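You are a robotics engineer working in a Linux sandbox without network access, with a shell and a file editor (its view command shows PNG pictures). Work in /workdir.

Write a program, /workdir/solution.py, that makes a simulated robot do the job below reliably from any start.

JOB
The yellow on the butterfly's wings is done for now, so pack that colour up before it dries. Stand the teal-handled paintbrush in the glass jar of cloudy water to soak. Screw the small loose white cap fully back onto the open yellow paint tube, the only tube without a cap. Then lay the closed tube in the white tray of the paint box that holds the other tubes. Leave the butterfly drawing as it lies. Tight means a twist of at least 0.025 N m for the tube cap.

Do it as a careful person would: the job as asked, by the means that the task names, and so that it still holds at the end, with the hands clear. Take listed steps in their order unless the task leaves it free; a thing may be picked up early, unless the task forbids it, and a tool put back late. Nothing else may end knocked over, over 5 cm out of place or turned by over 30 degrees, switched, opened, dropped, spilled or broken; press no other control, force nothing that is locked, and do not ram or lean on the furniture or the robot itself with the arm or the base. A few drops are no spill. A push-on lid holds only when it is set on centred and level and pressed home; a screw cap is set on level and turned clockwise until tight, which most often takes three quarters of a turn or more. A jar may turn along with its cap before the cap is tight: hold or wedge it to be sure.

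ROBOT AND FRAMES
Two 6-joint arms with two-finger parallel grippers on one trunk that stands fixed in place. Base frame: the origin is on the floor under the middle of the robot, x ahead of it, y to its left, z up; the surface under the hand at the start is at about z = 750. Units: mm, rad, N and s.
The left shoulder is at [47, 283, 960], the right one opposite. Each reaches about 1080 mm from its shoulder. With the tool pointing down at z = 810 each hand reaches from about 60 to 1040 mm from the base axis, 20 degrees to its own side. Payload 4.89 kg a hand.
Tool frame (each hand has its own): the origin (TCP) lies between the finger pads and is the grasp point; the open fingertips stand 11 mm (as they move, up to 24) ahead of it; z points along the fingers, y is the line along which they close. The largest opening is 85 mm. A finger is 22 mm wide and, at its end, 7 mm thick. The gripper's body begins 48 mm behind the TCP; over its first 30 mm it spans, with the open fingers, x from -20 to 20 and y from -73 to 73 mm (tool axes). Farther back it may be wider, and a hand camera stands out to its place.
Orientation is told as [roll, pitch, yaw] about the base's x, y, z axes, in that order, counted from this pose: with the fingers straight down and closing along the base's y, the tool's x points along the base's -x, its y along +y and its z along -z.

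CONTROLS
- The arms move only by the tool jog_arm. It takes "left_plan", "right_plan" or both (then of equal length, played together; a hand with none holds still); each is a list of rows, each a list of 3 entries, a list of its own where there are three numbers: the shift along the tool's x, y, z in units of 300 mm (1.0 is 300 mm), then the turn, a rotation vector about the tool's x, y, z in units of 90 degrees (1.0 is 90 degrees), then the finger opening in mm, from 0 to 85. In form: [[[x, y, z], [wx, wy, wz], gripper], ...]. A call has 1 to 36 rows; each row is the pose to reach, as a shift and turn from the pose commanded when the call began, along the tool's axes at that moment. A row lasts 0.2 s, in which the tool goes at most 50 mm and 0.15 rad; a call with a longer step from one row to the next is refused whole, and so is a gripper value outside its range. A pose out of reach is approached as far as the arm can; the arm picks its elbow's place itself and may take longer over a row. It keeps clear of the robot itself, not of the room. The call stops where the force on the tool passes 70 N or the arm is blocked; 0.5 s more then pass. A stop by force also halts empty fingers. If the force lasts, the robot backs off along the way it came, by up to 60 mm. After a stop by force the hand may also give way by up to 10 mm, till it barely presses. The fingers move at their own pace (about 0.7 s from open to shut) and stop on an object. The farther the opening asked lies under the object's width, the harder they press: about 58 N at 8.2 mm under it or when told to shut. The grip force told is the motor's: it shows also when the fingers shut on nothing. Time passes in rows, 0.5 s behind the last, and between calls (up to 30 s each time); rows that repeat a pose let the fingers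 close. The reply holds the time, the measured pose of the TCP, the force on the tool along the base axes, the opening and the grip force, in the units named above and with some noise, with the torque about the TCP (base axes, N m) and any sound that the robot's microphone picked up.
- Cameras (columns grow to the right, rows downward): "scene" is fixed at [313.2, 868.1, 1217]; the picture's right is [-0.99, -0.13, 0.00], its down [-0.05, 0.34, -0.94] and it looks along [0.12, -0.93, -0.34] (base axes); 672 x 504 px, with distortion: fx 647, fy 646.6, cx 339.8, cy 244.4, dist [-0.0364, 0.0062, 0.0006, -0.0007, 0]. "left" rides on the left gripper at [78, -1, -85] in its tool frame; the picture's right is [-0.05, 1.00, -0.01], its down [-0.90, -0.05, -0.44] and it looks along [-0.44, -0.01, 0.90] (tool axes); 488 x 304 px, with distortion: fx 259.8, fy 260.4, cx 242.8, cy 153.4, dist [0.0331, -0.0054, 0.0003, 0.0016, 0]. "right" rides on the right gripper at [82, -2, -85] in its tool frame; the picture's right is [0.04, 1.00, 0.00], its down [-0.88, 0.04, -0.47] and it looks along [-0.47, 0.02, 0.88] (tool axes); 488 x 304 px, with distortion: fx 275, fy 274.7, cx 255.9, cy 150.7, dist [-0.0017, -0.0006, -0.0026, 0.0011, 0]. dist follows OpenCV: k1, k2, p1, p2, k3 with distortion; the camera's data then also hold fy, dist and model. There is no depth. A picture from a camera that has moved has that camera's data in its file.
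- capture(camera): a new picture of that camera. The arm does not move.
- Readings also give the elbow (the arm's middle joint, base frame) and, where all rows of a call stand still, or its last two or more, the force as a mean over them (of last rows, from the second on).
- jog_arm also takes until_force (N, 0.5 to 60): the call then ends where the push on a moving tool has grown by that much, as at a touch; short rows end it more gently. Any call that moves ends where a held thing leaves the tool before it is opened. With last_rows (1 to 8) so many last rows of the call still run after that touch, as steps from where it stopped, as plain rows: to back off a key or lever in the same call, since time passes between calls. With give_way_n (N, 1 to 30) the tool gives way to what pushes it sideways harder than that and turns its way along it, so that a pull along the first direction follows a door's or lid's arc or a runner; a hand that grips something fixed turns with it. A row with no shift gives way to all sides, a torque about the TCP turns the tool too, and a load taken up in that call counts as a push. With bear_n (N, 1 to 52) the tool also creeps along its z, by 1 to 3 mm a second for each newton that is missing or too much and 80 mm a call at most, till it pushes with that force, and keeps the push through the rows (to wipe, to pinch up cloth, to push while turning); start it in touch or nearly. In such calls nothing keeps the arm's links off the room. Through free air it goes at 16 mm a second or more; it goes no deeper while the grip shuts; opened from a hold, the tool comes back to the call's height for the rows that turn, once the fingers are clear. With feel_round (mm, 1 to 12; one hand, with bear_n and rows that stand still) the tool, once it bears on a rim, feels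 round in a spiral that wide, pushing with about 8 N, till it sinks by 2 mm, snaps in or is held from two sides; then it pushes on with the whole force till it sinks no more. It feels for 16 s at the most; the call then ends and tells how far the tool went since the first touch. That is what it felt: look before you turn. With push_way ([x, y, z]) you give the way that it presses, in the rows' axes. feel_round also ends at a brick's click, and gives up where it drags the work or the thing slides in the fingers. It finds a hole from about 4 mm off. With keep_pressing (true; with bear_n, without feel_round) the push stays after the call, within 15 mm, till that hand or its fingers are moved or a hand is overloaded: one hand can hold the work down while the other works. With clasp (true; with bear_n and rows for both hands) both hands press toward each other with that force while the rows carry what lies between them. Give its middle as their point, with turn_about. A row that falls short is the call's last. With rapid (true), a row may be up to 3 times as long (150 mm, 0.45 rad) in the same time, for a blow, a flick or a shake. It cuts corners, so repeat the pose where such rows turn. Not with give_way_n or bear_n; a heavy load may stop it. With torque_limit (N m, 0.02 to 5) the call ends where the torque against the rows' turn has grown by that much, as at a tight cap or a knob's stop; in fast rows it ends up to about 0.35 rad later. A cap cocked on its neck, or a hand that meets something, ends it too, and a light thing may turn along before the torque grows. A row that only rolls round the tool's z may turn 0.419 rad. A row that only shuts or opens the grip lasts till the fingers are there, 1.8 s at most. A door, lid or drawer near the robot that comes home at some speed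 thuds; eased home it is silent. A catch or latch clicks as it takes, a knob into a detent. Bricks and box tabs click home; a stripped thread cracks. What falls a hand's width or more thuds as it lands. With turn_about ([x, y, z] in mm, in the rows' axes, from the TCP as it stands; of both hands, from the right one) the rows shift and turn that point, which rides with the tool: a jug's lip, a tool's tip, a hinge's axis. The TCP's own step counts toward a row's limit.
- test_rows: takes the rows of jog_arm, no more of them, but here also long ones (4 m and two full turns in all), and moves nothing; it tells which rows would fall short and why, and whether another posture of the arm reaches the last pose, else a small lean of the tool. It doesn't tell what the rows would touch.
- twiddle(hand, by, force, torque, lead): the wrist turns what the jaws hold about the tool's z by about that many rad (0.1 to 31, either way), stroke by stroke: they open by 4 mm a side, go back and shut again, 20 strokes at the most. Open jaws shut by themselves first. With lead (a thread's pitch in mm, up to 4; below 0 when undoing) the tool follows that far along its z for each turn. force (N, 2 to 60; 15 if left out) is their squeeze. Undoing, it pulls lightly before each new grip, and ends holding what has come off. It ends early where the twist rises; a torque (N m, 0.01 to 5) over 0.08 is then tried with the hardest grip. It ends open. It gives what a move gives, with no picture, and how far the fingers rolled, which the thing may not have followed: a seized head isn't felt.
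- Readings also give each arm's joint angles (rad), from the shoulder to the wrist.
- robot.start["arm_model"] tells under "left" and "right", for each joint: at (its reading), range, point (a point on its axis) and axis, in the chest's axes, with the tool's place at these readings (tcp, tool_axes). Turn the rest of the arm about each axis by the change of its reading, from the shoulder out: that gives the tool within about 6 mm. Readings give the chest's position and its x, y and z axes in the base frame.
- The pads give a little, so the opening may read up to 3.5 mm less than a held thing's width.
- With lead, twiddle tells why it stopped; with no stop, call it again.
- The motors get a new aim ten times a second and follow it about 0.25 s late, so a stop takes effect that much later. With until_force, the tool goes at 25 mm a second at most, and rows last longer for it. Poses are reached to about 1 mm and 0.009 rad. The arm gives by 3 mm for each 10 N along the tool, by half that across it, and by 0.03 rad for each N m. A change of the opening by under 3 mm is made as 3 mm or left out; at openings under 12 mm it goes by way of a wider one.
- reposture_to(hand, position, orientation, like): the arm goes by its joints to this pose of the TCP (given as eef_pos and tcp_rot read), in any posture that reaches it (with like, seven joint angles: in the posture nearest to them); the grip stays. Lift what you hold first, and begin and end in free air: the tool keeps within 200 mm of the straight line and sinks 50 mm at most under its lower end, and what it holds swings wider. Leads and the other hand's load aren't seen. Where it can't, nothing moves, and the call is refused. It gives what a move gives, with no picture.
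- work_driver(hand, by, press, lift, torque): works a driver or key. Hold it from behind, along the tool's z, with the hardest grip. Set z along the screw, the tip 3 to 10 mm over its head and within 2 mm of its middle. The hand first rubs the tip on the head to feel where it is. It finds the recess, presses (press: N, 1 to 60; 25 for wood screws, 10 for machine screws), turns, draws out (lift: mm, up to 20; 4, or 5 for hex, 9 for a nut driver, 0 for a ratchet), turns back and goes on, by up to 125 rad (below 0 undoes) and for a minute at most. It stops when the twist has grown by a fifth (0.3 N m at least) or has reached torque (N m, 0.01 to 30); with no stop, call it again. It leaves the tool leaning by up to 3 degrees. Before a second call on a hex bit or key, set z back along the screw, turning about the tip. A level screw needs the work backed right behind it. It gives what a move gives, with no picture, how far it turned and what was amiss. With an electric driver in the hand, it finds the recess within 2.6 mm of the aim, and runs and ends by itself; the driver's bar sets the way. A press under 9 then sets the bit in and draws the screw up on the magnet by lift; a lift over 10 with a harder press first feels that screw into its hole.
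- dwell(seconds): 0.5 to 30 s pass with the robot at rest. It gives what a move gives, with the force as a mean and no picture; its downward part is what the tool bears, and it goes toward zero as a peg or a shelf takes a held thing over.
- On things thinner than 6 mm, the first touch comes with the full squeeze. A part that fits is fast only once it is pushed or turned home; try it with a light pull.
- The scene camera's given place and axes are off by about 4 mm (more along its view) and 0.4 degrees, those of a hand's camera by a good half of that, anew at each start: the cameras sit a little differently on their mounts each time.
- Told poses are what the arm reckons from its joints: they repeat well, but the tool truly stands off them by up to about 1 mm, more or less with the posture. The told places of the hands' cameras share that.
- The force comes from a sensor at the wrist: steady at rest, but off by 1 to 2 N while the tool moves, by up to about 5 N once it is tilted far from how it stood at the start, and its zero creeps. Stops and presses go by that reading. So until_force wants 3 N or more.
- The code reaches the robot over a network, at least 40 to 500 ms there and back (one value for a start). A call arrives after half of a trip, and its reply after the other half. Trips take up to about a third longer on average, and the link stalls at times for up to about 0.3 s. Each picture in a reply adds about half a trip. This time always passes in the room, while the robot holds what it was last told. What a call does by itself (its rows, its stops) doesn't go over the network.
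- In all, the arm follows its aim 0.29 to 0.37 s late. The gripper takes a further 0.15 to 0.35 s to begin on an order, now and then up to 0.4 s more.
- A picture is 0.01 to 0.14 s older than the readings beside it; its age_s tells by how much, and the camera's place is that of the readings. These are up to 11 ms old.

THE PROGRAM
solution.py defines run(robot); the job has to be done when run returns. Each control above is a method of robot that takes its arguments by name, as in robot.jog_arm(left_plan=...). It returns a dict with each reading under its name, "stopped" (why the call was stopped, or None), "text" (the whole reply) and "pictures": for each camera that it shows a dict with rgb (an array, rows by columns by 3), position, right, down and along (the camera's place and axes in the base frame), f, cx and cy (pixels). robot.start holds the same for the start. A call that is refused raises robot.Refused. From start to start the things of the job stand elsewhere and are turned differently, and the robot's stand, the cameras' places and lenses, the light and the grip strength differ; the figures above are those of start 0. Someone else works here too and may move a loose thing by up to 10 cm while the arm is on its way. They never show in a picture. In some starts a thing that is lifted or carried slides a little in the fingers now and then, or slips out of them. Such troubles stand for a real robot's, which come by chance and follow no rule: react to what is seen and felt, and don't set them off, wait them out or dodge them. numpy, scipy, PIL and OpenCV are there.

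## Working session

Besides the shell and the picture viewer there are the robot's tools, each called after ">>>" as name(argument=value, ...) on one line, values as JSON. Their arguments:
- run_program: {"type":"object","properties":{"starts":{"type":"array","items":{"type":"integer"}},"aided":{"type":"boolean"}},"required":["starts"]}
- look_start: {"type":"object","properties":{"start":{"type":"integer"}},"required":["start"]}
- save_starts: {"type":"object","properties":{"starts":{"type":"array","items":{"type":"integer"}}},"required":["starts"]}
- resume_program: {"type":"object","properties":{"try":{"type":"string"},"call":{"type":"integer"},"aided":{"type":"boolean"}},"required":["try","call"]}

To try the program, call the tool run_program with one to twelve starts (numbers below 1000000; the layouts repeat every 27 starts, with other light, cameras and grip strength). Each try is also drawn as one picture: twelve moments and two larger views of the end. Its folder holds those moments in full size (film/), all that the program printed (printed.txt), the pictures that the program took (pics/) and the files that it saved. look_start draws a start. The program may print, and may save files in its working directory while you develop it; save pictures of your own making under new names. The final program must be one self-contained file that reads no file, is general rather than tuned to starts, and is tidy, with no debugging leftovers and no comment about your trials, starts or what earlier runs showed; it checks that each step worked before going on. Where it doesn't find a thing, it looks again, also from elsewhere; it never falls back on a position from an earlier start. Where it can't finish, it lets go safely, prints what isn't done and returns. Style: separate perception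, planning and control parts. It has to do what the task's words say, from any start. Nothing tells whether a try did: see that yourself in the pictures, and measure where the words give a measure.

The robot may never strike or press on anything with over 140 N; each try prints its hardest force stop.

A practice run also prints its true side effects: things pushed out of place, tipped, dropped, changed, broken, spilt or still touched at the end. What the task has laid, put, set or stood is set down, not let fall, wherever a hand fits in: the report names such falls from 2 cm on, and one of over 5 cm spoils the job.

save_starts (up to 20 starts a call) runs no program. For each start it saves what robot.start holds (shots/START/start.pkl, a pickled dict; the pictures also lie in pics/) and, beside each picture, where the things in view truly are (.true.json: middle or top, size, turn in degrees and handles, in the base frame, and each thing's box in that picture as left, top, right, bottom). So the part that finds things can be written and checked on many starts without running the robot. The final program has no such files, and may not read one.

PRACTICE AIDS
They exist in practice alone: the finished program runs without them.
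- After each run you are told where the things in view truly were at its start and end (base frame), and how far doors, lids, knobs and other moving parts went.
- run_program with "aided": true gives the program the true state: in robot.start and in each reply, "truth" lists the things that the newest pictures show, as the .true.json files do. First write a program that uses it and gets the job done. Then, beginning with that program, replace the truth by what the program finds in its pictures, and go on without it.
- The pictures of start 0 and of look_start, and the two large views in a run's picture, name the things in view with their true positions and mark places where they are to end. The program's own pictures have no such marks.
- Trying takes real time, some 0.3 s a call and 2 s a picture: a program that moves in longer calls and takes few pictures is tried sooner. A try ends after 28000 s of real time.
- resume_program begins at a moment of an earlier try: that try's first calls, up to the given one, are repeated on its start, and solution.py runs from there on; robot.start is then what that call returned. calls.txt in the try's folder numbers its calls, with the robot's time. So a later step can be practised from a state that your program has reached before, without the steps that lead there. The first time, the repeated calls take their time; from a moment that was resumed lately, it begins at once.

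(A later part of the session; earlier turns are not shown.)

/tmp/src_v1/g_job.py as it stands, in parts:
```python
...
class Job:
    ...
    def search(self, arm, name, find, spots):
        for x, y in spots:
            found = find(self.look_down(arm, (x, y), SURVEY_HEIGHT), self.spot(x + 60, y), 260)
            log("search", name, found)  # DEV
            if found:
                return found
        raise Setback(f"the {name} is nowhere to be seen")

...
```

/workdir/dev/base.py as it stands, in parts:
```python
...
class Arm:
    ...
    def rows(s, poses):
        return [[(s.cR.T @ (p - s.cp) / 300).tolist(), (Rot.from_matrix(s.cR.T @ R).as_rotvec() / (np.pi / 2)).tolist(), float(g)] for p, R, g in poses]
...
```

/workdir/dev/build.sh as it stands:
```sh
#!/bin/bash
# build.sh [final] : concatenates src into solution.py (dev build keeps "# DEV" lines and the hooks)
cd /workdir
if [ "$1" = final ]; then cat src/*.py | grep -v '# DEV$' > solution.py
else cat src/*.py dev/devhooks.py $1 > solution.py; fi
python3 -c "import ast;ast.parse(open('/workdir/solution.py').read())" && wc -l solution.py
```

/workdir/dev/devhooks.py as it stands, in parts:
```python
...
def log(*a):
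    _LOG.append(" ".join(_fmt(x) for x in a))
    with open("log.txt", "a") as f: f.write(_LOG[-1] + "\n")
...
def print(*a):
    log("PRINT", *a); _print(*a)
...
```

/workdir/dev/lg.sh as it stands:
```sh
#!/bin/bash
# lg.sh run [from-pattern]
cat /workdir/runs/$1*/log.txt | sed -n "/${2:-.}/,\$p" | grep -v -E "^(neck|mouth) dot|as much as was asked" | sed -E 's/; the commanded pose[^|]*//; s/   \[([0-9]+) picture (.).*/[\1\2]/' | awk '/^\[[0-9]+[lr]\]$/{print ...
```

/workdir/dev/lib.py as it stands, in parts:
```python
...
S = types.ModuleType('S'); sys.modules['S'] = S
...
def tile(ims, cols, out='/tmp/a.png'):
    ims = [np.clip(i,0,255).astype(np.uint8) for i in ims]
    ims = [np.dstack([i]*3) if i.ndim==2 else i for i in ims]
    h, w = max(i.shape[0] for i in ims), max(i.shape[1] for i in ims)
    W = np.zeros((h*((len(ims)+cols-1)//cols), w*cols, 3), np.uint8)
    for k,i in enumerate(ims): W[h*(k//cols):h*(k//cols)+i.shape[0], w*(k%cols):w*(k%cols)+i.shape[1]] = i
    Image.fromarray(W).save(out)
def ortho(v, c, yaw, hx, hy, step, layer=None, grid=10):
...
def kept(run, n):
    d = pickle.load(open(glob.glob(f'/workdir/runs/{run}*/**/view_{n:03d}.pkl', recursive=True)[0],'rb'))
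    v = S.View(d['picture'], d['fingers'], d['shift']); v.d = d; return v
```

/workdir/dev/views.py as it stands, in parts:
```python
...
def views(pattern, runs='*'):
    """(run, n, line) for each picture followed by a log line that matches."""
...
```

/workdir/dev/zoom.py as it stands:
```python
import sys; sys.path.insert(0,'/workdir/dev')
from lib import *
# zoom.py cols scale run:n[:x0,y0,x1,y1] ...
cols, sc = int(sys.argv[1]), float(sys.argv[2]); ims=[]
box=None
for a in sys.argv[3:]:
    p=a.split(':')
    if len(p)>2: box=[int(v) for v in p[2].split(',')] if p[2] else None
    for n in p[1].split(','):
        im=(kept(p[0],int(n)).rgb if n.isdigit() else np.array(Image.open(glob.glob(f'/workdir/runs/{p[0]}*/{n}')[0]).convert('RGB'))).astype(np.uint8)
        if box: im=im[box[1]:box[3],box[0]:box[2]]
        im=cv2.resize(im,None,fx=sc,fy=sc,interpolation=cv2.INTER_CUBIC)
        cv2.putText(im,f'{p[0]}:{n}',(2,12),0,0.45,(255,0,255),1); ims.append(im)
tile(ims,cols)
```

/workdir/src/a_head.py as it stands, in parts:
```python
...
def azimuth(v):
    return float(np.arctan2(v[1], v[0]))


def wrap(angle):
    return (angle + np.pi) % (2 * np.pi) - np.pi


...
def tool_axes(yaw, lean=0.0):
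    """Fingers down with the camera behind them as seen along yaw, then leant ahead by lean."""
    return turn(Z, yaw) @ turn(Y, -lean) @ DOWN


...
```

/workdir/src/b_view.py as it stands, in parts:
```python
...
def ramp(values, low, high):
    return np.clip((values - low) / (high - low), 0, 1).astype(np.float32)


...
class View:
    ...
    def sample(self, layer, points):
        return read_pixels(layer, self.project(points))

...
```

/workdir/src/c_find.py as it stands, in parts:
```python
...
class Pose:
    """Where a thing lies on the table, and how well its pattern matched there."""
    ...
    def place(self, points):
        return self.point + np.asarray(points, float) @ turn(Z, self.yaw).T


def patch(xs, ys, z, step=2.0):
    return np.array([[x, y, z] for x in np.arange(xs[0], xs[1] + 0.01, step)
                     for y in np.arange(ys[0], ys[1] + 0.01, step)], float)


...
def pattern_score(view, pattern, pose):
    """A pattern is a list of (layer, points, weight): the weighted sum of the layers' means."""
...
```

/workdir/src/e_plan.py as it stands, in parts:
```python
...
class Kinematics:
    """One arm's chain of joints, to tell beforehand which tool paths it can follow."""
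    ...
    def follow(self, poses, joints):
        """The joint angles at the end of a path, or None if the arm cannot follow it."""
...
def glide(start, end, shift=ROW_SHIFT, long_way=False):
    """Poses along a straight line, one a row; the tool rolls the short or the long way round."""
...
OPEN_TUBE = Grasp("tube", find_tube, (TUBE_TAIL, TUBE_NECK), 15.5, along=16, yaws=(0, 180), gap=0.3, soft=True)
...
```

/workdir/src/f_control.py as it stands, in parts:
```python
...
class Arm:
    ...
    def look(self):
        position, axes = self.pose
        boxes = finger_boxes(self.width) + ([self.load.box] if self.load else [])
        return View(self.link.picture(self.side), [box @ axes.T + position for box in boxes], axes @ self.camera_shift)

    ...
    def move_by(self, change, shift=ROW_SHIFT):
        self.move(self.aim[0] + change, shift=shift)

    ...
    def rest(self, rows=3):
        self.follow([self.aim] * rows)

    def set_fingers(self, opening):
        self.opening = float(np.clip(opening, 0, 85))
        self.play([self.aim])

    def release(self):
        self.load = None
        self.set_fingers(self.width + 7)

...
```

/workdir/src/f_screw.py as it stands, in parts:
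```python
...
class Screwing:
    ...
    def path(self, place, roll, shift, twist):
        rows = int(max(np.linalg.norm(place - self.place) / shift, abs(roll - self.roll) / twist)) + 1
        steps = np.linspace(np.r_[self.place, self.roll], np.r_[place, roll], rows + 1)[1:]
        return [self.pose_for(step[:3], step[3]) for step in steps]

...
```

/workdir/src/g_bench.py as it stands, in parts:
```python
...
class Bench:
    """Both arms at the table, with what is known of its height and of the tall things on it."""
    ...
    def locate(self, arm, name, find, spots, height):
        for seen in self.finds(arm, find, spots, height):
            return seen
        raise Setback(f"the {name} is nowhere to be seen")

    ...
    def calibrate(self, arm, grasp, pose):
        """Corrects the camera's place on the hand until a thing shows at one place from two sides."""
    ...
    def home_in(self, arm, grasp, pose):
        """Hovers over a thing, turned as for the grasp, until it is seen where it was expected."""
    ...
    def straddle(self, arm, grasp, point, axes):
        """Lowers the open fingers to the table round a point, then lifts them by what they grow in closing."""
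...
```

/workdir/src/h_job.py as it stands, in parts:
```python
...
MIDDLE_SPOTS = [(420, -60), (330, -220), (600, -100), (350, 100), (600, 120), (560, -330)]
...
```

```bash
cd /workdir
cat > /tmp/x1.py <<'EOF'

def run(robot):
    bench = Bench(robot)
    right = bench.right
    tube = bench.locate(right, "tube", find_tube, MIDDLE_SPOTS, OPEN_TUBE.hover)
    bench.calibrate(right, OPEN_TUBE, tube)
    pose = bench.home_in(right, OPEN_TUBE, tube)
    bench.straddle(right, OPEN_TUBE, pose.place(16 * X), tool_axes(pose.yaw))
    out = []
    for wanted in (15.7, 15.3, 15.3, 15.0, 15.0, 14.6, 14.6, 14.2, 14.2, 13.8, 13.8, 13.4, 13.4, 13.0, 13.0, 12.5, 12.5):
        if right.width < 25: right.set_fingers(right.width + 4)
        w0 = right.width
        right.set_fingers(wanted)
        a = (right.width, right.squeeze)
        right.rest(10)
        b = (right.width, right.squeeze)
        right.rest(10)
        out.append(f"{w0}>{wanted}: {a[0]}/{a[1]} {b[0]}/{b[1]} {right.width}/{right.squeeze}")
        if wanted in (14.6, 13.8, 12.5): right.look()
    log("EXP", " | ".join(out))
    right.release(); right.move_by(40 * Z); right.look()
EOF
dev/build.sh /tmp/x1.py
```

```text
1566 solution.py
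```

>>> run_program(starts=[1,9,11], aided=true)

```text
start 1: the program ran to its end; ended at 164 s after 93 calls; force stops 0; side effects: none; picture: runs/022_start1/film.png
truly, at the start (base frame, mm): teal paintbrush middle [487.0, 275.0, 745.0], turned 6.0 degrees; water jar middle [378.0, 449.0, 788.0], turned 40.0 degrees; lemon yellow paint tube middle [464.0, 20.0, 746.0], turned -86.0 degrees; moulded tube tray middle [896.0, -243.0, 749.0], turned -85.0 degrees; butterfly drawing middle [798.0, -20.0, 742.0], its own corners [[641.0, 73.0, 743.0], [658.0, -136.0, 743.0], [954.0, -112.0, 743.0], [937.0, 97.0, 743.0]], 100% lying open; tube cap middle [492.0, -73.0, 748.0], turned -48.0 degrees; eraser middle [656.0, 251.0, 747.0], turned -71.0 degrees; colour test sheet middle [648.0, 368.0, 742.0], its own corners [[531.0, 420.0, 743.0], [560.0, 275.0, 743.0], [766.0, 316.0, 743.0], [737.0, 461.0, 743.0]], 100% lying open; paint-stained palette middle [706.0, -268.0, 750.0], turned -119.0 degrees
truly, at the end (base frame, mm): teal paintbrush middle [487.0, 275.0, 745.0], turned 6.0 degrees; water jar middle [378.0, 449.0, 788.0], turned 40.0 degrees; lemon yellow paint tube middle [465.0, 20.0, 747.0], turned -85.0 degrees; moulded tube tray middle [896.0, -243.0, 749.0], turned -85.0 degrees; butterfly drawing middle [798.0, -20.0, 742.0], its own corners [[641.0, 73.0, 743.0], [658.0, -136.0, 743.0], [954.0, -112.0, 743.0], [937.0, 97.0, 743.0]], 100% lying open; tube cap middle [492.0, -73.0, 748.0], turned -48.0 degrees; sketching pencil middle [699.0, 182.0, 745.0], turned -90.0 degrees; eraser middle [656.0, 251.0, 747.0], turned -71.0 degrees; paint-stained palette middle [706.0, -268.0, 750.0], turned -119.0 degrees;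 colour test sheet middle [648.0, 368.0, 742.0], its own corners [[531.0, 420.0, 743.0], [560.0, 275.0, 743.0], [766.0, 316.0, 743.0], [737.0, 461.0, 743.0]], 100% lying open; tube cap middle [815.0, -178.0, 751.0], turned 95.0 degrees; tube cap middle [815.0, -195.0, 751.0], turned 95.0 degrees; tube cap middle [816.0, -212.0, 751.0], turned 95.0 degrees; crimson lake paint tube middle [851.0, -175.0, 751.0], turned 95.0 degrees; tube cap middle [818.0, -229.0, 751.0], turned 95.0 degrees; scarlet lake paint tube middle [851.0, -192.0, 751.0], turned 95.0 degrees

start 9: the program ran to its end; ended at 178 s after 92 calls; force stops 0; side effects: none; picture: runs/022_start9/film.png
truly, at the start (base frame, mm): teal paintbrush middle [526.0, 241.0, 744.0], turned -178.0 degrees; water jar middle [406.0, 258.0, 787.0], turned -24.0 degrees; lemon yellow paint tube middle [464.0, -6.0, 745.0], turned -90.0 degrees; moulded tube tray middle [858.0, -325.0, 748.0], turned -93.0 degrees; butterfly drawing middle [789.0, -91.0, 741.0], its own corners [[646.0, 21.0, 742.0], [636.0, -189.0, 742.0], [933.0, -202.0, 742.0], [942.0, 8.0, 742.0]], 100% lying open; paint-stained palette middle [656.0, -323.0, 749.0], turned -147.0 degrees; tube cap middle [779.0, -370.0, 750.0], turned 87.0 degrees; tube cap middle [780.0, -352.0, 750.0], turned 87.0 degrees; tube cap middle [779.0, -387.0, 750.0], turned 87.0 degrees; tube cap middle [782.0, -335.0, 750.0], turned 87.0 degrees; tube cap middle [782.0, -318.0, 750.0], turned 87.0 degrees; tube cap middle [783.0, -301.0, 750.0], turned 87.0 degrees; empty zinc white paint tube middle [816.0, -388.0, 750.0], turned 87.0 degrees; tube cap middle [783.0, -284.0, 750.0], turned 87.0 degrees; ivory black paint tube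 middle [816.0, -371.0, 750.0], turned 87.0 degrees; mauve paint tube middle [817.0, -354.0, 750.0], turned 87.0 degrees
truly, at the end (base frame, mm): teal paintbrush middle [526.0, 241.0, 744.0], turned -178.0 degrees; water jar middle [406.0, 258.0, 787.0], turned -24.0 degrees; lemon yellow paint tube middle [464.0, -5.0, 745.0], turned -92.0 degrees; moulded tube tray middle [858.0, -325.0, 748.0], turned -93.0 degrees; butterfly drawing middle [789.0, -91.0, 741.0], its own corners [[646.0, 21.0, 742.0], [636.0, -189.0, 742.0], [933.0, -202.0, 742.0], [942.0, 8.0, 742.0]], 100% lying open; tube cap middle [470.0, -100.0, 747.0], turned -127.0 degrees; eraser middle [592.0, 166.0, 746.0], turned -29.0 degrees; sketching pencil middle [717.0, 122.0, 744.0], turned -97.0 degrees; paint-stained palette middle [656.0, -323.0, 749.0], turned -147.0 degrees; colour test sheet middle [690.0, 313.0, 741.0], its own corners [[580.0, 379.0, 742.0], [590.0, 232.0, 742.0], [800.0, 246.0, 742.0], [790.0, 394.0, 742.0]], 100% lying open; tube cap middle [786.0, -250.0, 750.0], turned 87.0 degrees; tube cap middle [784.0, -267.0, 750.0], turned 87.0 degrees; tube cap middle [783.0, -284.0, 750.0], turned 87.0 degrees; crimson lake paint tube middle [822.0, -252.0, 750.0], turned 87.0 degrees; tube cap middle [783.0, -301.0, 750.0], turned 87.0 degrees; scarlet lake paint tube middle [820.0, -269.0, 750.0], turned 87.0 degrees

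start 11: the program ran to its end; ended at 175 s after 94 calls; force stops 0; side effects: none; picture: runs/022_start11/film.png
truly, at the start (base frame, mm): teal paintbrush middle [512.0, 305.0, 747.0], turned 6.0 degrees; water jar middle [377.0, 304.0, 790.0], turned 21.0 degrees; lemon yellow paint tube middle [476.0, 51.0, 748.0], turned -87.0 degrees; moulded tube tray middle [901.0, -226.0, 751.0], turned -87.0 degrees; butterfly drawing middle [809.0, 1.0, 744.0], its own corners [[655.0, 98.0, 745.0], [666.0, -112.0, 745.0], [963.0, -96.0, 745.0], [952.0, 114.0, 745.0]], 100% lying open; eraser middle [571.0, 246.0, 749.0], turned -19.0 degrees; tube cap middle [505.0, -41.0, 750.0], turned -139.0 degrees; colour test sheet middle [671.0, 393.0, 744.0], its own corners [[555.0, 448.0, 745.0], [580.0, 302.0, 745.0], [787.0, 337.0, 745.0], [762.0, 483.0, 745.0]], 100% lying open; sketching pencil middle [716.0, 206.0, 747.0], turned -91.0 degrees; paint-stained palette middle [713.0, -243.0, 752.0], turned -145.0 degrees
truly, at the end (base frame, mm): teal paintbrush middle [512.0, 305.0, 747.0], turned 6.0 degrees; water jar middle [377.0, 304.0, 790.0], turned 21.0 degrees; lemon yellow paint tube middle [476.0, 52.0, 748.0], turned -88.0 degrees; moulded tube tray middle [901.0, -226.0, 751.0], turned -87.0 degrees; butterfly drawing middle [809.0, 1.0, 744.0], its own corners [[655.0, 98.0, 745.0], [666.0, -112.0, 745.0], [963.0, -96.0, 745.0], [952.0, 114.0, 745.0]], 100% lying open; tube cap middle [505.0, -41.0, 750.0], turned -139.0 degrees; eraser middle [571.0, 246.0, 749.0], turned -19.0 degrees; sketching pencil middle [716.0, 206.0, 747.0], turned -91.0 degrees; paint-stained palette middle [713.0, -243.0, 752.0], turned -145.0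 degrees; colour test sheet middle [671.0, 393.0, 744.0], its own corners [[555.0, 448.0, 745.0], [580.0, 302.0, 745.0], [787.0, 337.0, 745.0], [762.0, 483.0, 745.0]], 100% lying open; tube cap middle [822.0, -158.0, 753.0], turned 93.0 degrees; tube cap middle [821.0, -175.0, 753.0], turned 93.0 degrees; crimson lake paint tube middle [858.0, -156.0, 753.0], turned 93.0 degrees; scarlet lake paint tube middle [858.0, -173.0, 753.0], turned 93.0 degrees; burnt sienna paint tube middle [858.0, -190.0, 753.0], turned 93.0 degrees
```

```bash
cd /workdir && grep -h EXP runs/022*/log.txt
```

```text
EXP 32.0>15.7: 16.4/0.8 16.4/0.9 16.4/1.1 | 20.4>15.3: 16.0/3.6 16.0/3.0 16.0/3.5 | 19.6>15.3: 15.6/10.9 15.6/11.2 15.6/10.7 | 19.2>15.0: 15.2/11.5 15.2/11.4 15.2/11.4 | 19.2>15.0: 15.2/12.6 15.2/12.6 15.2/11.8 | 19.2>14.6: 15.6/6.5 15.6/6.4 15.6/6.8 | 20.0>14.6: 15.6/11.3 15.6/10.8 15.6/10.9 | 19.2>14.2: 16.0/6.4 16.0/5.8 16.0/5.8 | 20.0>14.2: 15.6/7.9 15.6/7.8 15.6/7.4 | 19.6>13.8: 15.6/7.9 15.6/8.5 15.6/8.6 | 19.6>13.8: 15.6/8.3 15.6/8.7 15.6/8.2 | 19.6>13.4: 14.4/47.6 14.4/5.1 14.4/5.4 | 18.9>13.4: 18.5/1.5 14.8/5.9 14.8/5.8 | 18.9>13.0: 14.4/7.5 14.4/6.8 14.4/6.9 | 18.9>13.0: 14.4/8.3 14.4/8.8 14.4/8.3 | 18.9>12.5: 14.4/8.9 14.4/9.2 14.4/8.7 | 18.5>12.5: 14.4/9.6 14.4/9.2 14.4/8.8
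EXP 32.6>15.7: 16.3/1.5 16.3/0.6 16.3/0.7 | 20.4>15.3: 15.9/2.1 15.9/2.1 15.9/2.6 | 19.6>15.3: 16.3/1.5 16.3/1.4 16.3/1.9 | 20.0>15.0: 15.9/2.9 15.9/2.7 15.9/2.7 | 19.6>15.0: 15.9/4.3 15.9/3.9 15.9/4.6 | 20.0>14.6: 15.5/5.0 15.5/4.7 15.5/4.3 | 19.2>14.6: 14.1/41.4 15.5/4.2 15.5/4.0 | 19.2>14.2: 15.5/5.5 15.5/4.9 15.5/4.6 | 18.9>14.2: 15.5/5.6 15.5/5.6 15.5/5.0 | 20.0>13.8: 14.8/19.4 14.8/3.4 14.8/3.6 | 18.5>13.8: 14.8/4.2 14.8/3.1 14.8/4.0 | 19.2>13.4: 14.4/4.8 14.4/4.4 14.4/4.9 | 18.9>13.4: 16.3/1.7 14.4/4.5 14.4/4.7 | 18.1>13.0: 14.4/4.9 14.4/4.9 14.4/5.1 | 18.9>13.0: 14.4/4.8 14.4/5.4 14.4/5.4 | 18.9>12.5: 15.2/6.6 14.4/6.5 14.4/6.5 | 18.5>12.5: 14.4/6.7 14.4/6.7 14.4/6.1
EXP 32.4>15.7: 16.4/2.7 16.4/2.5 16.4/1.9 | 20.7>15.3: 16.4/2.5 16.4/2.6 16.4/2.7 | 20.7>15.3: 16.0/9.0 16.4/1.9 16.4/1.8 | 19.9>15.0: 16.4/2.6 16.4/2.8 16.4/2.5 | 20.7>15.0: 16.4/3.2 16.4/3.5 16.4/2.9 | 20.7>14.6: 16.4/3.9 16.4/3.9 16.4/3.6 | 20.7>14.6: 16.4/3.5 16.4/3.4 16.4/3.0 | 20.7>14.2: 16.0/5.6 16.0/5.3 16.0/6.0 | 20.3>14.2: 16.0/4.4 16.0/4.4 16.0/4.4 | 20.3>13.8: 16.0/5.8 16.0/6.8 16.0/5.7 | 20.3>13.8: 16.0/4.7 16.0/4.6 16.0/4.4 | 20.3>13.4: 16.0/6.0 16.0/6.8 16.0/6.5 | 20.3>13.4: 16.0/6.5 16.0/6.9 16.0/7.0 | 19.9>13.0: 16.0/7.8 16.0/6.8 16.0/7.0 | 19.9>13.0: 16.0/7.2 16.0/7.4 16.0/7.0 | 19.9>12.5: 15.6/10.0 15.6/9.5 15.6/9.6 | 19.5>12.5: 16.0/7.3 16.0/8.3 16.0/7.2
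```

```bash
cd /workdir && sed -i 's/if right.width < 25: right.set_fingers(right.width + 4)/right.set_fingers(32)/; s/for wanted in (15.7.*/for wanted in [15.0] * 3 + [14.6] * 4 + [14.2] * 5 + [13.8] * 5 + [13.4] * 4 + [13.0] * 3:/; /if wanted in (14.6/d; s/right.rest(10)/right.rest(3)/; s/f"{w0}>{wanted}: {a\[0\]}\/{a\[1\]} {b\[0\]}\/{b\[1\]} /f"{wanted}: {a[0]}\/{a[1]} /' /tmp/x1.py && dev/build.sh /tmp/x1.py
```

```text
1565 solution.py
```

>>> run_program(starts=[1,11], aided=true)

```text
start 1: the program ran to its end; ended at 163 s after 116 calls; force stops 0; side effects: none; picture: runs/023_start1/film.png
truly, at the start (base frame, mm): teal paintbrush middle [487.0, 275.0, 745.0], turned 6.0 degrees; water jar middle [378.0, 449.0, 788.0], turned 40.0 degrees; lemon yellow paint tube middle [464.0, 20.0, 746.0], turned -86.0 degrees; moulded tube tray middle [896.0, -243.0, 749.0], turned -85.0 degrees; butterfly drawing middle [798.0, -20.0, 742.0], its own corners [[641.0, 73.0, 743.0], [658.0, -136.0, 743.0], [954.0, -112.0, 743.0], [937.0, 97.0, 743.0]], 100% lying open; tube cap middle [492.0, -73.0, 748.0], turned -48.0 degrees; eraser middle [656.0, 251.0, 747.0], turned -71.0 degrees; colour test sheet middle [648.0, 368.0, 742.0], its own corners [[531.0, 420.0, 743.0], [560.0, 275.0, 743.0], [766.0, 316.0, 743.0], [737.0, 461.0, 743.0]], 100% lying open; paint-stained palette middle [706.0, -268.0, 750.0], turned -119.0 degrees
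truly, at the end (base frame, mm): teal paintbrush middle [487.0, 275.0, 745.0], turned 6.0 degrees; water jar middle [378.0, 449.0, 788.0], turned 40.0 degrees; lemon yellow paint tube middle [464.0, 20.0, 747.0], turned -86.0 degrees; moulded tube tray middle [896.0, -243.0, 749.0], turned -85.0 degrees; butterfly drawing middle [798.0, -20.0, 742.0], its own corners [[641.0, 73.0, 743.0], [658.0, -136.0, 743.0], [954.0, -112.0, 743.0], [937.0, 97.0, 743.0]], 100% lying open; tube cap middle [492.0, -73.0, 748.0], turned -48.0 degrees; sketching pencil middle [699.0, 182.0, 745.0], turned -90.0 degrees; eraser middle [656.0, 251.0, 747.0], turned -71.0 degrees; paint-stained palette middle [706.0, -268.0, 750.0], turned -119.0 degrees; colour test sheet middle [648.0, 368.0, 742.0], its own corners [[531.0, 420.0, 743.0], [560.0, 275.0, 743.0], [766.0, 316.0, 743.0], [737.0, 461.0, 743.0]], 100% lying open; tube cap middle [815.0, -178.0, 751.0], turned 95.0 degrees; tube cap middle [815.0, -195.0, 751.0], turned 95.0 degrees; tube cap middle [816.0, -212.0, 751.0], turned 95.0 degrees; crimson lake paint tube middle [851.0, -175.0, 751.0], turned 95.0 degrees; tube cap middle [818.0, -229.0, 751.0], turned 95.0 degrees; scarlet lake paint tube middle [851.0, -192.0, 751.0], turned 95.0 degrees

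start 11: the program ran to its end; ended at 171 s after 115 calls; force stops 0; side effects: none; picture: runs/023_start11/film.png
truly, at the start (base frame, mm): teal paintbrush middle [512.0, 305.0, 747.0], turned 6.0 degrees; water jar middle [377.0, 304.0, 790.0], turned 21.0 degrees; lemon yellow paint tube middle [476.0, 51.0, 748.0], turned -87.0 degrees; moulded tube tray middle [901.0, -226.0, 751.0], turned -87.0 degrees; butterfly drawing middle [809.0, 1.0, 744.0], its own corners [[655.0, 98.0, 745.0], [666.0, -112.0, 745.0], [963.0, -96.0, 745.0], [952.0, 114.0, 745.0]], 100% lying open; eraser middle [571.0, 246.0, 749.0], turned -19.0 degrees; tube cap middle [505.0, -41.0, 750.0], turned -139.0 degrees; colour test sheet middle [671.0, 393.0, 744.0], its own corners [[555.0, 448.0, 745.0], [580.0, 302.0, 745.0], [787.0, 337.0, 745.0], [762.0, 483.0, 745.0]], 100% lying open; sketching pencil middle [716.0, 206.0, 747.0], turned -91.0 degrees; paint-stained palette middle [713.0, -243.0, 752.0], turned -145.0 degrees
truly, at the end (base frame, mm): teal paintbrush middle [512.0, 305.0, 747.0], turned 6.0 degrees; water jar middle [377.0, 304.0, 790.0], turned 21.0 degrees; lemon yellow paint tube middle [477.0, 52.0, 748.0], turned -84.0 degrees; moulded tube tray middle [901.0, -226.0, 751.0], turned -87.0 degrees; butterfly drawing middle [809.0, 1.0, 744.0], its own corners [[655.0, 98.0, 745.0], [666.0, -112.0, 745.0], [963.0, -96.0, 745.0], [952.0, 114.0, 745.0]], 100% lying open; tube cap middle [505.0, -41.0, 750.0], turned -139.0 degrees; eraser middle [571.0, 246.0, 749.0], turned -19.0 degrees; sketching pencil middle [716.0, 206.0, 747.0], turned -91.0 degrees; paint-stained palette middle [713.0, -243.0, 752.0], turned -145.0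 degrees; colour test sheet middle [671.0, 393.0, 744.0], its own corners [[555.0, 448.0, 745.0], [580.0, 302.0, 745.0], [787.0, 337.0, 745.0], [762.0, 483.0, 745.0]], 100% lying open; tube cap middle [822.0, -158.0, 753.0], turned 93.0 degrees; tube cap middle [821.0, -175.0, 753.0], turned 93.0 degrees; crimson lake paint tube middle [858.0, -156.0, 753.0], turned 93.0 degrees; scarlet lake paint tube middle [858.0, -173.0, 753.0], turned 93.0 degrees; burnt sienna paint tube middle [858.0, -190.0, 753.0], turned 93.0 degrees
```

```bash
cd /workdir && grep -h EXP runs/023*/log.txt
```

```text
EXP 15.0: 16.0/3.6 16.0/3.7 | 15.0: 15.6/5.7 15.6/5.3 | 15.0: 16.0/3.2 16.0/3.3 | 14.6: 15.6/5.6 15.6/5.8 | 14.6: 14.0/59.0 15.6/4.8 | 14.6: 15.6/6.2 15.6/6.1 | 14.6: 15.6/6.4 15.6/5.0 | 14.2: 15.6/7.5 15.6/7.1 | 14.2: 17.6/1.2 15.2/5.5 | 14.2: 15.2/7.5 15.2/7.1 | 14.2: 15.2/10.2 15.2/5.9 | 14.2: 15.2/5.6 15.2/5.8 | 13.8: 15.2/7.8 15.2/7.4 | 13.8: 15.2/8.2 15.2/8.2 | 13.8: 17.6/2.0 15.2/7.8 | 13.8: 15.2/9.9 15.2/6.3 | 13.8: 15.2/7.1 15.2/7.6 | 13.4: 15.2/8.3 15.2/7.5 | 13.4: 14.8/8.6 14.8/8.7 | 13.4: 14.8/9.2 14.8/8.9 | 13.4: 14.8/13.7 14.8/13.7 | 13.0: 18.5/1.9 14.4/5.1 | 13.0: 14.0/6.4 14.0/6.2 | 13.0: 14.4/9.3 14.0/6.3
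EXP 15.0: 14.8/7.9 15.5/2.7 | 15.0: 15.5/1.6 15.5/1.3 | 15.0: 15.5/3.2 15.5/3.4 | 14.6: 15.5/3.8 15.5/3.5 | 14.6: 15.5/2.6 15.5/2.3 | 14.6: 15.5/4.4 15.5/3.3 | 14.6: 15.5/2.3 15.5/2.2 | 14.2: 15.2/5.2 15.2/4.5 | 14.2: 15.5/12.8 15.5/3.5 | 14.2: 15.2/4.4 15.2/5.2 | 14.2: 22.6/0.3 15.2/3.1 | 14.2: 15.2/4.9 15.2/4.3 | 13.8: 15.2/4.6 15.2/5.5 | 13.8: 15.2/5.5 15.2/5.3 | 13.8: 15.2/6.0 15.2/5.8 | 13.8: 15.2/5.9 15.2/5.9 | 13.8: 15.2/5.6 15.2/6.2 | 13.4: 15.2/5.6 15.2/6.2 | 13.4: 15.2/6.1 15.2/6.3 | 13.4: 15.2/5.7 15.2/6.5 | 13.4: 15.5/10.0 15.2/6.1 | 13.0: 14.8/9.5 14.8/9.6 | 13.0: 15.2/7.3 15.2/7.4 | 13.0: 14.8/10.7 14.8/10.8
```

```bash
cd /workdir && ls runs/023_start1/view* runs/023_start11/view* runs/022_start9/view* | awk -F/ '{a[$2]=$3} END{for(k in a)print k,a[k]}'; python3 dev/zoom.py 3 1.6 023_start1/:116:110,20,380,304 023_start11:115 022_start9:92 2>&1 | tail -3; grep -n "def kept" -A6 dev/lib.py
```

```text
022_start9 view_092.pkl
023_start1 view_116.pkl
023_start11 view_115.pkl
    d = pickle.load(open(glob.glob(f'/workdir/runs/{run}*/**/view_{n:03d}.pkl', recursive=True)[0],'rb'))
                         ~~~~~~~~~~~~~~~~~~~~~~~~~~~~~~~~~~~~~~~~~~~~~~~~~~~~~~~~~~~~~~~~~~~~~~^^^
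IndexError: list index out of range
37:def kept(run, n):
38-    d = pickle.load(open(glob.glob(f'/workdir/runs/{run}*/**/view_{n:03d}.pkl', recursive=True)[0],'rb'))
39-    v = S.View(d['picture'], d['fingers'], d['shift']); v.d = d; return v
```

```bash
cd /workdir && python3 - <<'EOF'
s=open('dev/lib.py').read()
s=s.replace("""glob.glob(f'/workdir/runs/{run}*/**/view_{n:03d}.pkl', recursive=True)[0]""","""(glob.glob(f'/workdir/runs/{run}/view_{n:03d}.pkl') or glob.glob(f'/workdir/runs/{run}*/**/view_{n:03d}.pkl', recursive=True))[0]""")
open('dev/lib.py','w').write(s)
EOF
grep -B1 -m1 "wears" runs/021_start1/log.txt runs/021_start10/log.txt; grep -B1 -m1 "in slot" runs/021_start12/log.txt
```

```text
runs/021_start1/log.txt-   [36 picture right]
runs/021_start1/log.txt:wears cap 0.60
--
runs/021_start10/log.txt-   [36 picture right]
runs/021_start10/log.txt:wears cap 0.35
   [265 picture right]
in slot 0.54
```

```bash
cd /workdir && python3 dev/zoom.py 3 1.6 023_start1:116:110,0,380,220 023_start11:115 022_start9:92 021_start1:36 021_start10:36 021_start12:265
```

```text
(no output)
```

View /tmp/a.png

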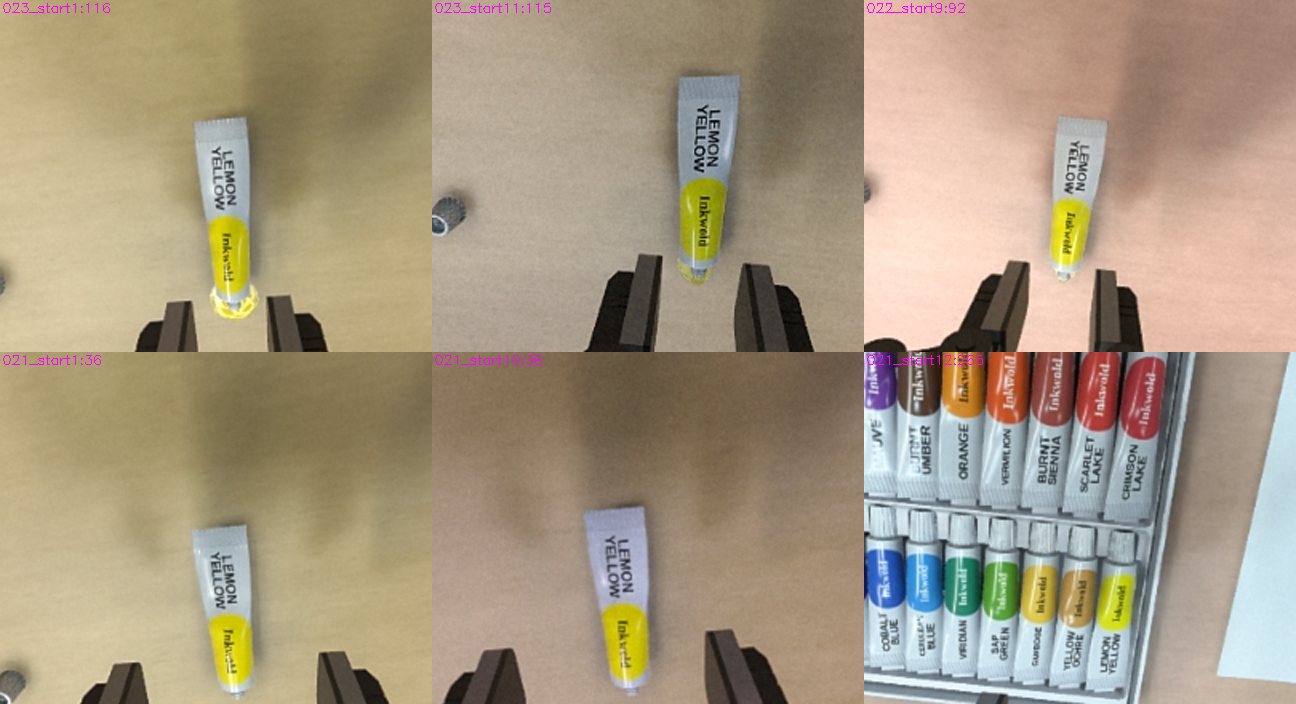

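```bash
cd /workdir && sed -i 's/right.set_fingers(32)/right.set_fingers(24); right.set_fingers(wanted + 3.3); w1 = right.width/; s/for wanted in \[15.0\].*/for wanted in [14.1] * 22:/; s/f"{wanted}: /f"{w1}: /' /tmp/x1.py && dev/build.sh /tmp/x1.py
```

```text
1565 solution.py
```

>>> run_program(starts=[1,11], aided=true)

```text
start 1: the program ran to its end; ended at 179 s after 134 calls; force stops 0; side effects: none; picture: runs/024_start1/film.png
truly, at the start (base frame, mm): teal paintbrush middle [487.0, 275.0, 745.0], turned 6.0 degrees; water jar middle [378.0, 449.0, 788.0], turned 40.0 degrees; lemon yellow paint tube middle [464.0, 20.0, 746.0], turned -86.0 degrees; moulded tube tray middle [896.0, -243.0, 749.0], turned -85.0 degrees; butterfly drawing middle [798.0, -20.0, 742.0], its own corners [[641.0, 73.0, 743.0], [658.0, -136.0, 743.0], [954.0, -112.0, 743.0], [937.0, 97.0, 743.0]], 100% lying open; tube cap middle [492.0, -73.0, 748.0], turned -48.0 degrees; eraser middle [656.0, 251.0, 747.0], turned -71.0 degrees; colour test sheet middle [648.0, 368.0, 742.0], its own corners [[531.0, 420.0, 743.0], [560.0, 275.0, 743.0], [766.0, 316.0, 743.0], [737.0, 461.0, 743.0]], 100% lying open; paint-stained palette middle [706.0, -268.0, 750.0], turned -119.0 degrees
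truly, at the end (base frame, mm): teal paintbrush middle [487.0, 275.0, 745.0], turned 6.0 degrees; water jar middle [378.0, 449.0, 788.0], turned 40.0 degrees; lemon yellow paint tube middle [465.0, 20.0, 747.0], turned -88.0 degrees; moulded tube tray middle [896.0, -243.0, 749.0], turned -85.0 degrees; butterfly drawing middle [798.0, -20.0, 742.0], its own corners [[641.0, 73.0, 743.0], [658.0, -136.0, 743.0], [954.0, -112.0, 743.0], [937.0, 97.0, 743.0]], 100% lying open; tube cap middle [492.0, -73.0, 748.0], turned -48.0 degrees; sketching pencil middle [699.0, 182.0, 745.0], turned -90.0 degrees; eraser middle [656.0, 251.0, 747.0], turned -71.0 degrees; paint-stained palette middle [706.0, -268.0, 750.0], turned -119.0 degrees; colour test sheet middle [648.0, 368.0, 742.0], its own corners [[531.0, 420.0, 743.0], [560.0, 275.0, 743.0], [766.0, 316.0, 743.0], [737.0, 461.0, 743.0]], 100% lying open; tube cap middle [815.0, -178.0, 751.0], turned 95.0 degrees; tube cap middle [815.0, -195.0, 751.0], turned 95.0 degrees; tube cap middle [816.0, -212.0, 751.0], turned 95.0 degrees; crimson lake paint tube middle [851.0, -175.0, 751.0], turned 95.0 degrees; tube cap middle [818.0, -229.0, 751.0], turned 95.0 degrees; scarlet lake paint tube middle [851.0, -192.0, 751.0], turned 95.0 degrees

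start 11: the program ran to its end; ended at 185 s after 128 calls; force stops 0; side effects: none; picture: runs/024_start11/film.png
truly, at the start (base frame, mm): teal paintbrush middle [512.0, 305.0, 747.0], turned 6.0 degrees; water jar middle [377.0, 304.0, 790.0], turned 21.0 degrees; lemon yellow paint tube middle [476.0, 51.0, 748.0], turned -87.0 degrees; moulded tube tray middle [901.0, -226.0, 751.0], turned -87.0 degrees; butterfly drawing middle [809.0, 1.0, 744.0], its own corners [[655.0, 98.0, 745.0], [666.0, -112.0, 745.0], [963.0, -96.0, 745.0], [952.0, 114.0, 745.0]], 100% lying open; eraser middle [571.0, 246.0, 749.0], turned -19.0 degrees; tube cap middle [505.0, -41.0, 750.0], turned -139.0 degrees; colour test sheet middle [671.0, 393.0, 744.0], its own corners [[555.0, 448.0, 745.0], [580.0, 302.0, 745.0], [787.0, 337.0, 745.0], [762.0, 483.0, 745.0]], 100% lying open; sketching pencil middle [716.0, 206.0, 747.0], turned -91.0 degrees; paint-stained palette middle [713.0, -243.0, 752.0], turned -145.0 degrees
truly, at the end (base frame, mm): teal paintbrush middle [512.0, 305.0, 747.0], turned 6.0 degrees; water jar middle [377.0, 304.0, 790.0], turned 21.0 degrees; lemon yellow paint tube middle [476.0, 52.0, 748.0], turned -89.0 degrees; moulded tube tray middle [901.0, -226.0, 751.0], turned -87.0 degrees; butterfly drawing middle [809.0, 1.0, 744.0], its own corners [[655.0, 98.0, 745.0], [666.0, -112.0, 745.0], [963.0, -96.0, 745.0], [952.0, 114.0, 745.0]], 100% lying open; tube cap middle [505.0, -41.0, 750.0], turned -139.0 degrees; eraser middle [571.0, 246.0, 749.0], turned -19.0 degrees; sketching pencil middle [716.0, 206.0, 747.0], turned -91.0 degrees; paint-stained palette middle [713.0, -243.0, 752.0], turned -145.0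 degrees; colour test sheet middle [671.0, 393.0, 744.0], its own corners [[555.0, 448.0, 745.0], [580.0, 302.0, 745.0], [787.0, 337.0, 745.0], [762.0, 483.0, 745.0]], 100% lying open; tube cap middle [822.0, -158.0, 753.0], turned 93.0 degrees; tube cap middle [821.0, -175.0, 753.0], turned 93.0 degrees; crimson lake paint tube middle [858.0, -156.0, 753.0], turned 93.0 degrees; scarlet lake paint tube middle [858.0, -173.0, 753.0], turned 93.0 degrees; burnt sienna paint tube middle [858.0, -190.0, 753.0], turned 93.0 degrees
```

```bash
cd /workdir && grep -h EXP runs/024*/log.txt
```

```text
EXP 17.2: 15.6/7.1 15.6/7.5 | 17.9: 15.6/7.7 15.6/6.8 | 17.6: 15.6/8.4 15.6/8.8 | 17.6: 18.9/0.1 15.6/6.0 | 17.6: 15.6/8.0 15.6/8.0 | 17.6: 15.6/8.2 15.6/7.1 | 17.6: 18.9/0.1 15.6/5.9 | 17.9: 15.2/7.8 15.2/8.2 | 17.6: 15.2/11.0 15.2/11.0 | 17.2: 15.6/6.3 15.6/5.7 | 17.9: 15.6/7.1 15.6/7.4 | 17.6: 15.2/7.9 15.2/7.9 | 17.6: 15.2/11.1 15.2/10.5 | 17.2: 15.6/7.0 15.6/6.2 | 17.6: 15.2/7.1 15.2/7.7 | 17.2: 13.7/65.5 15.6/5.8 | 17.6: 15.2/7.8 15.2/7.3 | 17.6: 23.1/1.1 15.2/6.3 | 17.6: 15.2/11.5 15.2/11.4 | 16.8: 15.6/6.8 15.6/6.5 | 17.6: 15.2/8.1 15.2/7.5 | 17.6: 15.2/11.4 15.2/10.7
EXP 17.0: 12.9/0.1 14.8/0.8 | 17.8: 14.4/3.0 14.4/2.7 | 17.0: 14.8/1.9 14.8/1.3 | 17.8: 14.8/1.2 14.8/1.5 | 17.8: 14.4/2.7 14.4/2.4 | 17.0: 14.8/1.6 14.8/1.7 | 17.8: 14.8/0.6 14.8/0.7 | 17.8: 14.4/2.9 14.4/2.4 | 17.0: 14.8/1.2 14.8/2.0 | 17.8: 14.8/1.3 14.8/0.8 | 17.8: 14.4/2.9 14.4/2.9 | 17.0: 14.8/2.0 14.8/1.4 | 17.8: 14.8/1.4 14.8/1.1 | 17.8: 14.4/3.2 14.4/2.9 | 17.0: 14.8/1.8 14.8/2.1 | 17.8: 14.8/1.5 14.8/1.0 | 17.8: 14.4/2.9 14.4/2.8 | 17.0: 14.8/1.8 14.8/2.2 | 17.8: 14.8/1.0 14.8/0.5 | 17.8: 14.4/3.6 14.4/3.4 | 17.0: 14.8/1.8 14.8/1.4 | 17.8: 14.8/0.8 14.8/0.9
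```

```bash
cd /workdir
cat dev/views.py; sed -n 1,36p dev/lib.py; grep -m3 "tube <" runs/021_start1/log.txt; grep -m2 touch runs/021_start1/log.txt
```

```text
import re, glob
def views(pattern, runs='*'):
    """(run, n, line) for each picture followed by a log line that matches."""
    out=[]
    for f in sorted(glob.glob(f'/workdir/runs/{runs}/log.txt')):
        n=None
        for l in open(f):
            m=re.match(r'   \[(\d+) picture',l)
            if m: n=int(m[1])
            elif re.match(pattern,l) and n: out.append((f.split('/')[-2],n,l.strip())); n=None
    return out
def sightings(runs='*'):
    out=[]
    for f in sorted(glob.glob(f'/workdir/runs/{runs}/log.txt')):
        seq=re.findall(r'\[(\d+) picture (.)',open(f).read()); s=''.join(c for _,c in seq)
        for m in re.finditer('rrrlll',s):
            ns=[int(n) for n,_ in seq[m.start():m.start()+7]]
            if ns[1]-ns[0]==2 and ns[2]-ns[1]==2 and ns[3]-ns[2]==3: out.append((f.split('/')[-2],ns))
    return out
import glob, json, pickle, sys, types
import numpy as np, cv2
from PIL import Image
S = types.ModuleType('S'); sys.modules['S'] = S
exec(compile(''.join(open(f).read() for f in sorted(glob.glob('/workdir/src/*.py'))), 'src', 'exec'), S.__dict__)
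np.set_printoptions(precision=2, suppress=True, linewidth=200)
def truth(s):
    out = {}
    for c in ['scene','left','right']:
        for t in json.load(open(f'/workdir/shots/{s%27}/pics/000_{c}.true.json'))['things']:
            if t['name']=='tube cap' and t['tilt']==90: continue
            out[t['name']] = t
    return out
def shot(s, cam):
    d = pickle.load(open(f'/workdir/shots/{s}/start.pkl','rb'))
    hid = [] if cam=='scene' else [b @ S.DOWN.T + d[cam+'_eef_pos'] for b in S.finger_boxes(85)]
    return S.View(d['pictures'][cam], hid)
def pic(path):
    p = json.load(open(path[:-4]+'.json')); p['rgb'] = np.array(Image.open(path).convert('RGB')); return p
def tile(ims, cols, out='/tmp/a.png'):
    ims = [np.clip(i,0,255).astype(np.uint8) for i in ims]
    ims = [np.dstack([i]*3) if i.ndim==2 else i for i in ims]
    h, w = max(i.shape[0] for i in ims), max(i.shape[1] for i in ims)
    W = np.zeros((h*((len(ims)+cols-1)//cols), w*cols, 3), np.uint8)
    for k,i in enumerate(ims): W[h*(k//cols):h*(k//cols)+i.shape[0], w*(k%cols):w*(k%cols)+i.shape[1]] = i
    Image.fromarray(W).save(out)
def ortho(v, c, yaw, hx, hy, step, layer=None, grid=10):
    a, b = np.arange(-hx, hx, step), np.arange(-hy, hy, step)
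    P = np.array(c,float) + a[None,:,None]*S.heading(yaw) + b[:,None,None]*S.heading(yaw-np.pi/2)
    im = v.sample(v.rgb if layer is None else layer, P).copy()
    if grid:
        for i in np.where(np.abs((a+step/2) % grid) < step)[0]:
            for j in np.where(np.abs((b+step/2) % grid) < step)[0]: im[j:j+2,i:i+2] = (255,0,0) if abs(a[i])>1 and abs(b[j])>1 else (0,0,255)
    return im

S.log = lambda *a: None
survey tube <[460.8, 20.0, 741.9] 4.0d s=0.90>
close tube <[463.3, 20.1, 741.9] 3.0d s=0.99>
again tube <[463.8, 18.9, 741.9] 4.9d s=0.85>
touch True 741.85 750.00
touch True 741.93 741.85
```

```bash
cd /workdir && cat > /tmp/t.py <<'EOF'
import sys; sys.path.insert(0,'/workdir/dev')
from lib import *; from views import *
ims=[]; rows=[]
for run,n,l in views(r'(close|again) tube <','02[01]*'):
    m=re.search(r'<\[(.*)\] (.*)d s=(.*)>',l); p=S.Pose(np.array(eval(m[1])),np.radians(float(m[2])))
    v=kept(run,n)
    rel=np.degrees(S.wrap(S.azimuth(v.position-p.point)-p.yaw))
    def sc(x0,x1,y0,y1,layer):
        pts=np.vstack([S.patch((x0,x1),(y0,y1),7.9,1),S.patch((x0,x1),(-y1,-y0),7.9,1)]); return S.pattern_score(v,[(layer,pts,1.0)],p)
    body=np.median(v.sample(v.cool,p.place(S.patch((-30,-10),(-6,6),4))))
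    g=S.ramp(v.cool,0.25*body,0.75*body)
    rows.append((sc(36,41,0,3,v.grey),sc(37,41,0,3,g),sc(33,40,3,4,g),rel,run,n))
    if (run,n) in [('021_start1',35),('021_start10',35),('021_start11',225),('021_start11',223)]:
        ims+= [ortho(v,p.place([20,0,7.9]),p.yaw,30,14,0.2),255*ortho(v,p.place([20,0,7.9]),p.yaw,30,14,0.2,v.grey,0),255*ortho(v,p.place([20,0,7.9]),p.yaw,30,14,0.2,g,0)]
tile(ims,3)
a=np.array([r[:4] for r in rows])
for k in range(3): print(np.histogram(a[:,k],np.linspace(0,1,11))[0])
for r in rows:
    if 0.3<r[0]<0.85 or 0.3<r[1]<0.8: print(np.array(r[:4]),r[4:])
EOF
python3 /tmp/t.py
```

```text
[24 21  6  6  0  2  1  0  0 46]
[49  8  0  3  0  0  0  0  0 46]
[42 13  2  3  0  0  0  0  0 46]
[  0.62   0.37   0.39 173.49] ('021_start1', 35)
[  0.59   0.35   0.38 173.43] ('021_start1', 40)
[  0.6    0.36   0.38 175.84] ('021_start1', 42)
[  0.38   0.13   0.17 176.26] ('021_start10', 35)
[  0.37   0.13   0.19 174.99] ('021_start10', 40)
[  0.36   0.12   0.17 174.7 ] ('021_start10', 54)
[   0.34    0.17    0.22 -177.4 ] ('021_start8', 35)
[   0.36    0.2     0.22 -177.84] ('021_start8', 40)
[   0.34    0.17    0.2  -176.65] ('021_start8', 54)
```

View /tmp/a.png

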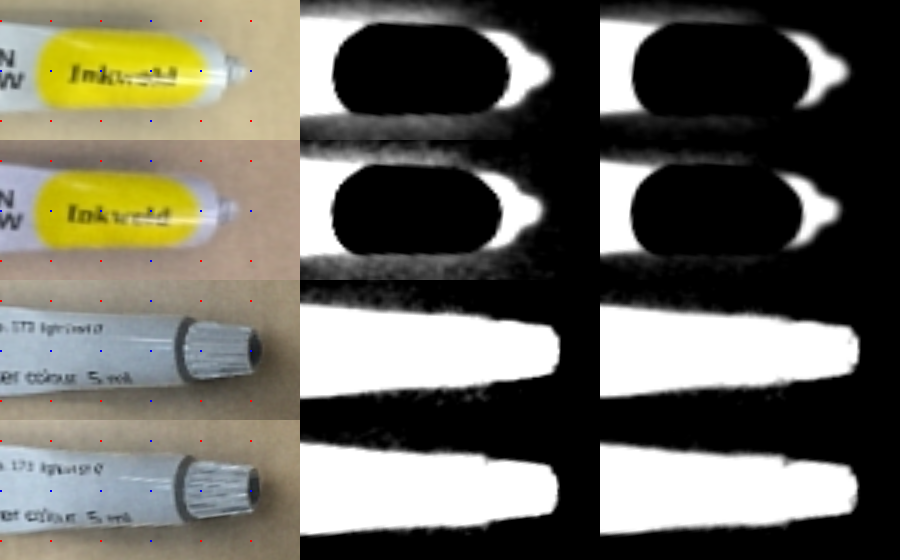

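```bash
cd /workdir && cat > /tmp/t.py <<'EOF'
import sys; sys.path.insert(0,'/workdir/dev')
from lib import *
d=pickle.load(open('shots/3/start.pkl','rb'))
K=S.Kinematics(d['arm_model']['right'],d['chest position'],d['chest axes'])
j0=np.array(d['right_joint angles']); p0=(np.array(d['right_eef_pos']),S.DOWN)
for y in (-80,-137,-250,-370):
  out=[]
  for lean in (0,0.1,0.2,0.3):
    a=S.tool_axes(0.07,lean); tip=lambda x:np.array([x,y,741+17.])-24*a[:,2]
    j=K.follow(S.glide(p0,(tip(750),a)),j0); x=750
    while j is not None:
        x+=2; jj=j; j=K.follow([(tip(x),a)],j)
    out.append((x,round(jj[3],2)))
  print(y,out)
EOF
python3 /tmp/t.py; grep -m1 "^slot" runs/021_start3/log.txt; dev/lg.sh 021_start3 "^slot" | sed -n '10,20p'
```

```text
-80 [(910, np.float64(0.33)), (938, np.float64(0.32)), (964, np.float64(0.33)), (990, np.float64(0.3))]
-137 [(932, np.float64(0.31)), (960, np.float64(0.3)), (986, np.float64(0.3)), (1010, np.float64(0.31))]
-250 [(960, np.float64(0.32)), (988, np.float64(0.31)), (1014, np.float64(0.31)), (1038, np.float64(0.31))]
-370 [(976, np.float64(0.3)), (1002, np.float64(0.32)), (1028, np.float64(0.31)), (1052, np.float64(0.31))]
slot <[950.0, -133.1, 756.1] 0.7d s=0.09>
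  squeeze 15.10 16.10 4.20
  squeeze 14.80 15.60 6.30
grip tube 14.90 15.60 6.40 [-0.2, 0.5, 0.0]
PRINT Setback: the right hand has no clear way.
put down [465.2, 63.0, 25.48] [-0.4, 0.3, 0.5]
[203r]survey tray <[908.8, -204.9, 756.2] 3.4d s=0.32>
[205r]close tray <[909.7, -203.8, 756.2] 3.7d s=0.37>
[206r]slot <[946.5, -133.3, 756.2] 3.7d s=0.00>
[208r]survey tube <[481.1, 62.4, 756.2] 183.0d s=0.94>
[210r]close tube <[481.1, 63.6, 756.2] 183.1d s=1.11>
[212r]again tube <[481.2, 63.7, 756.2] 182.9d s=1.13>
```

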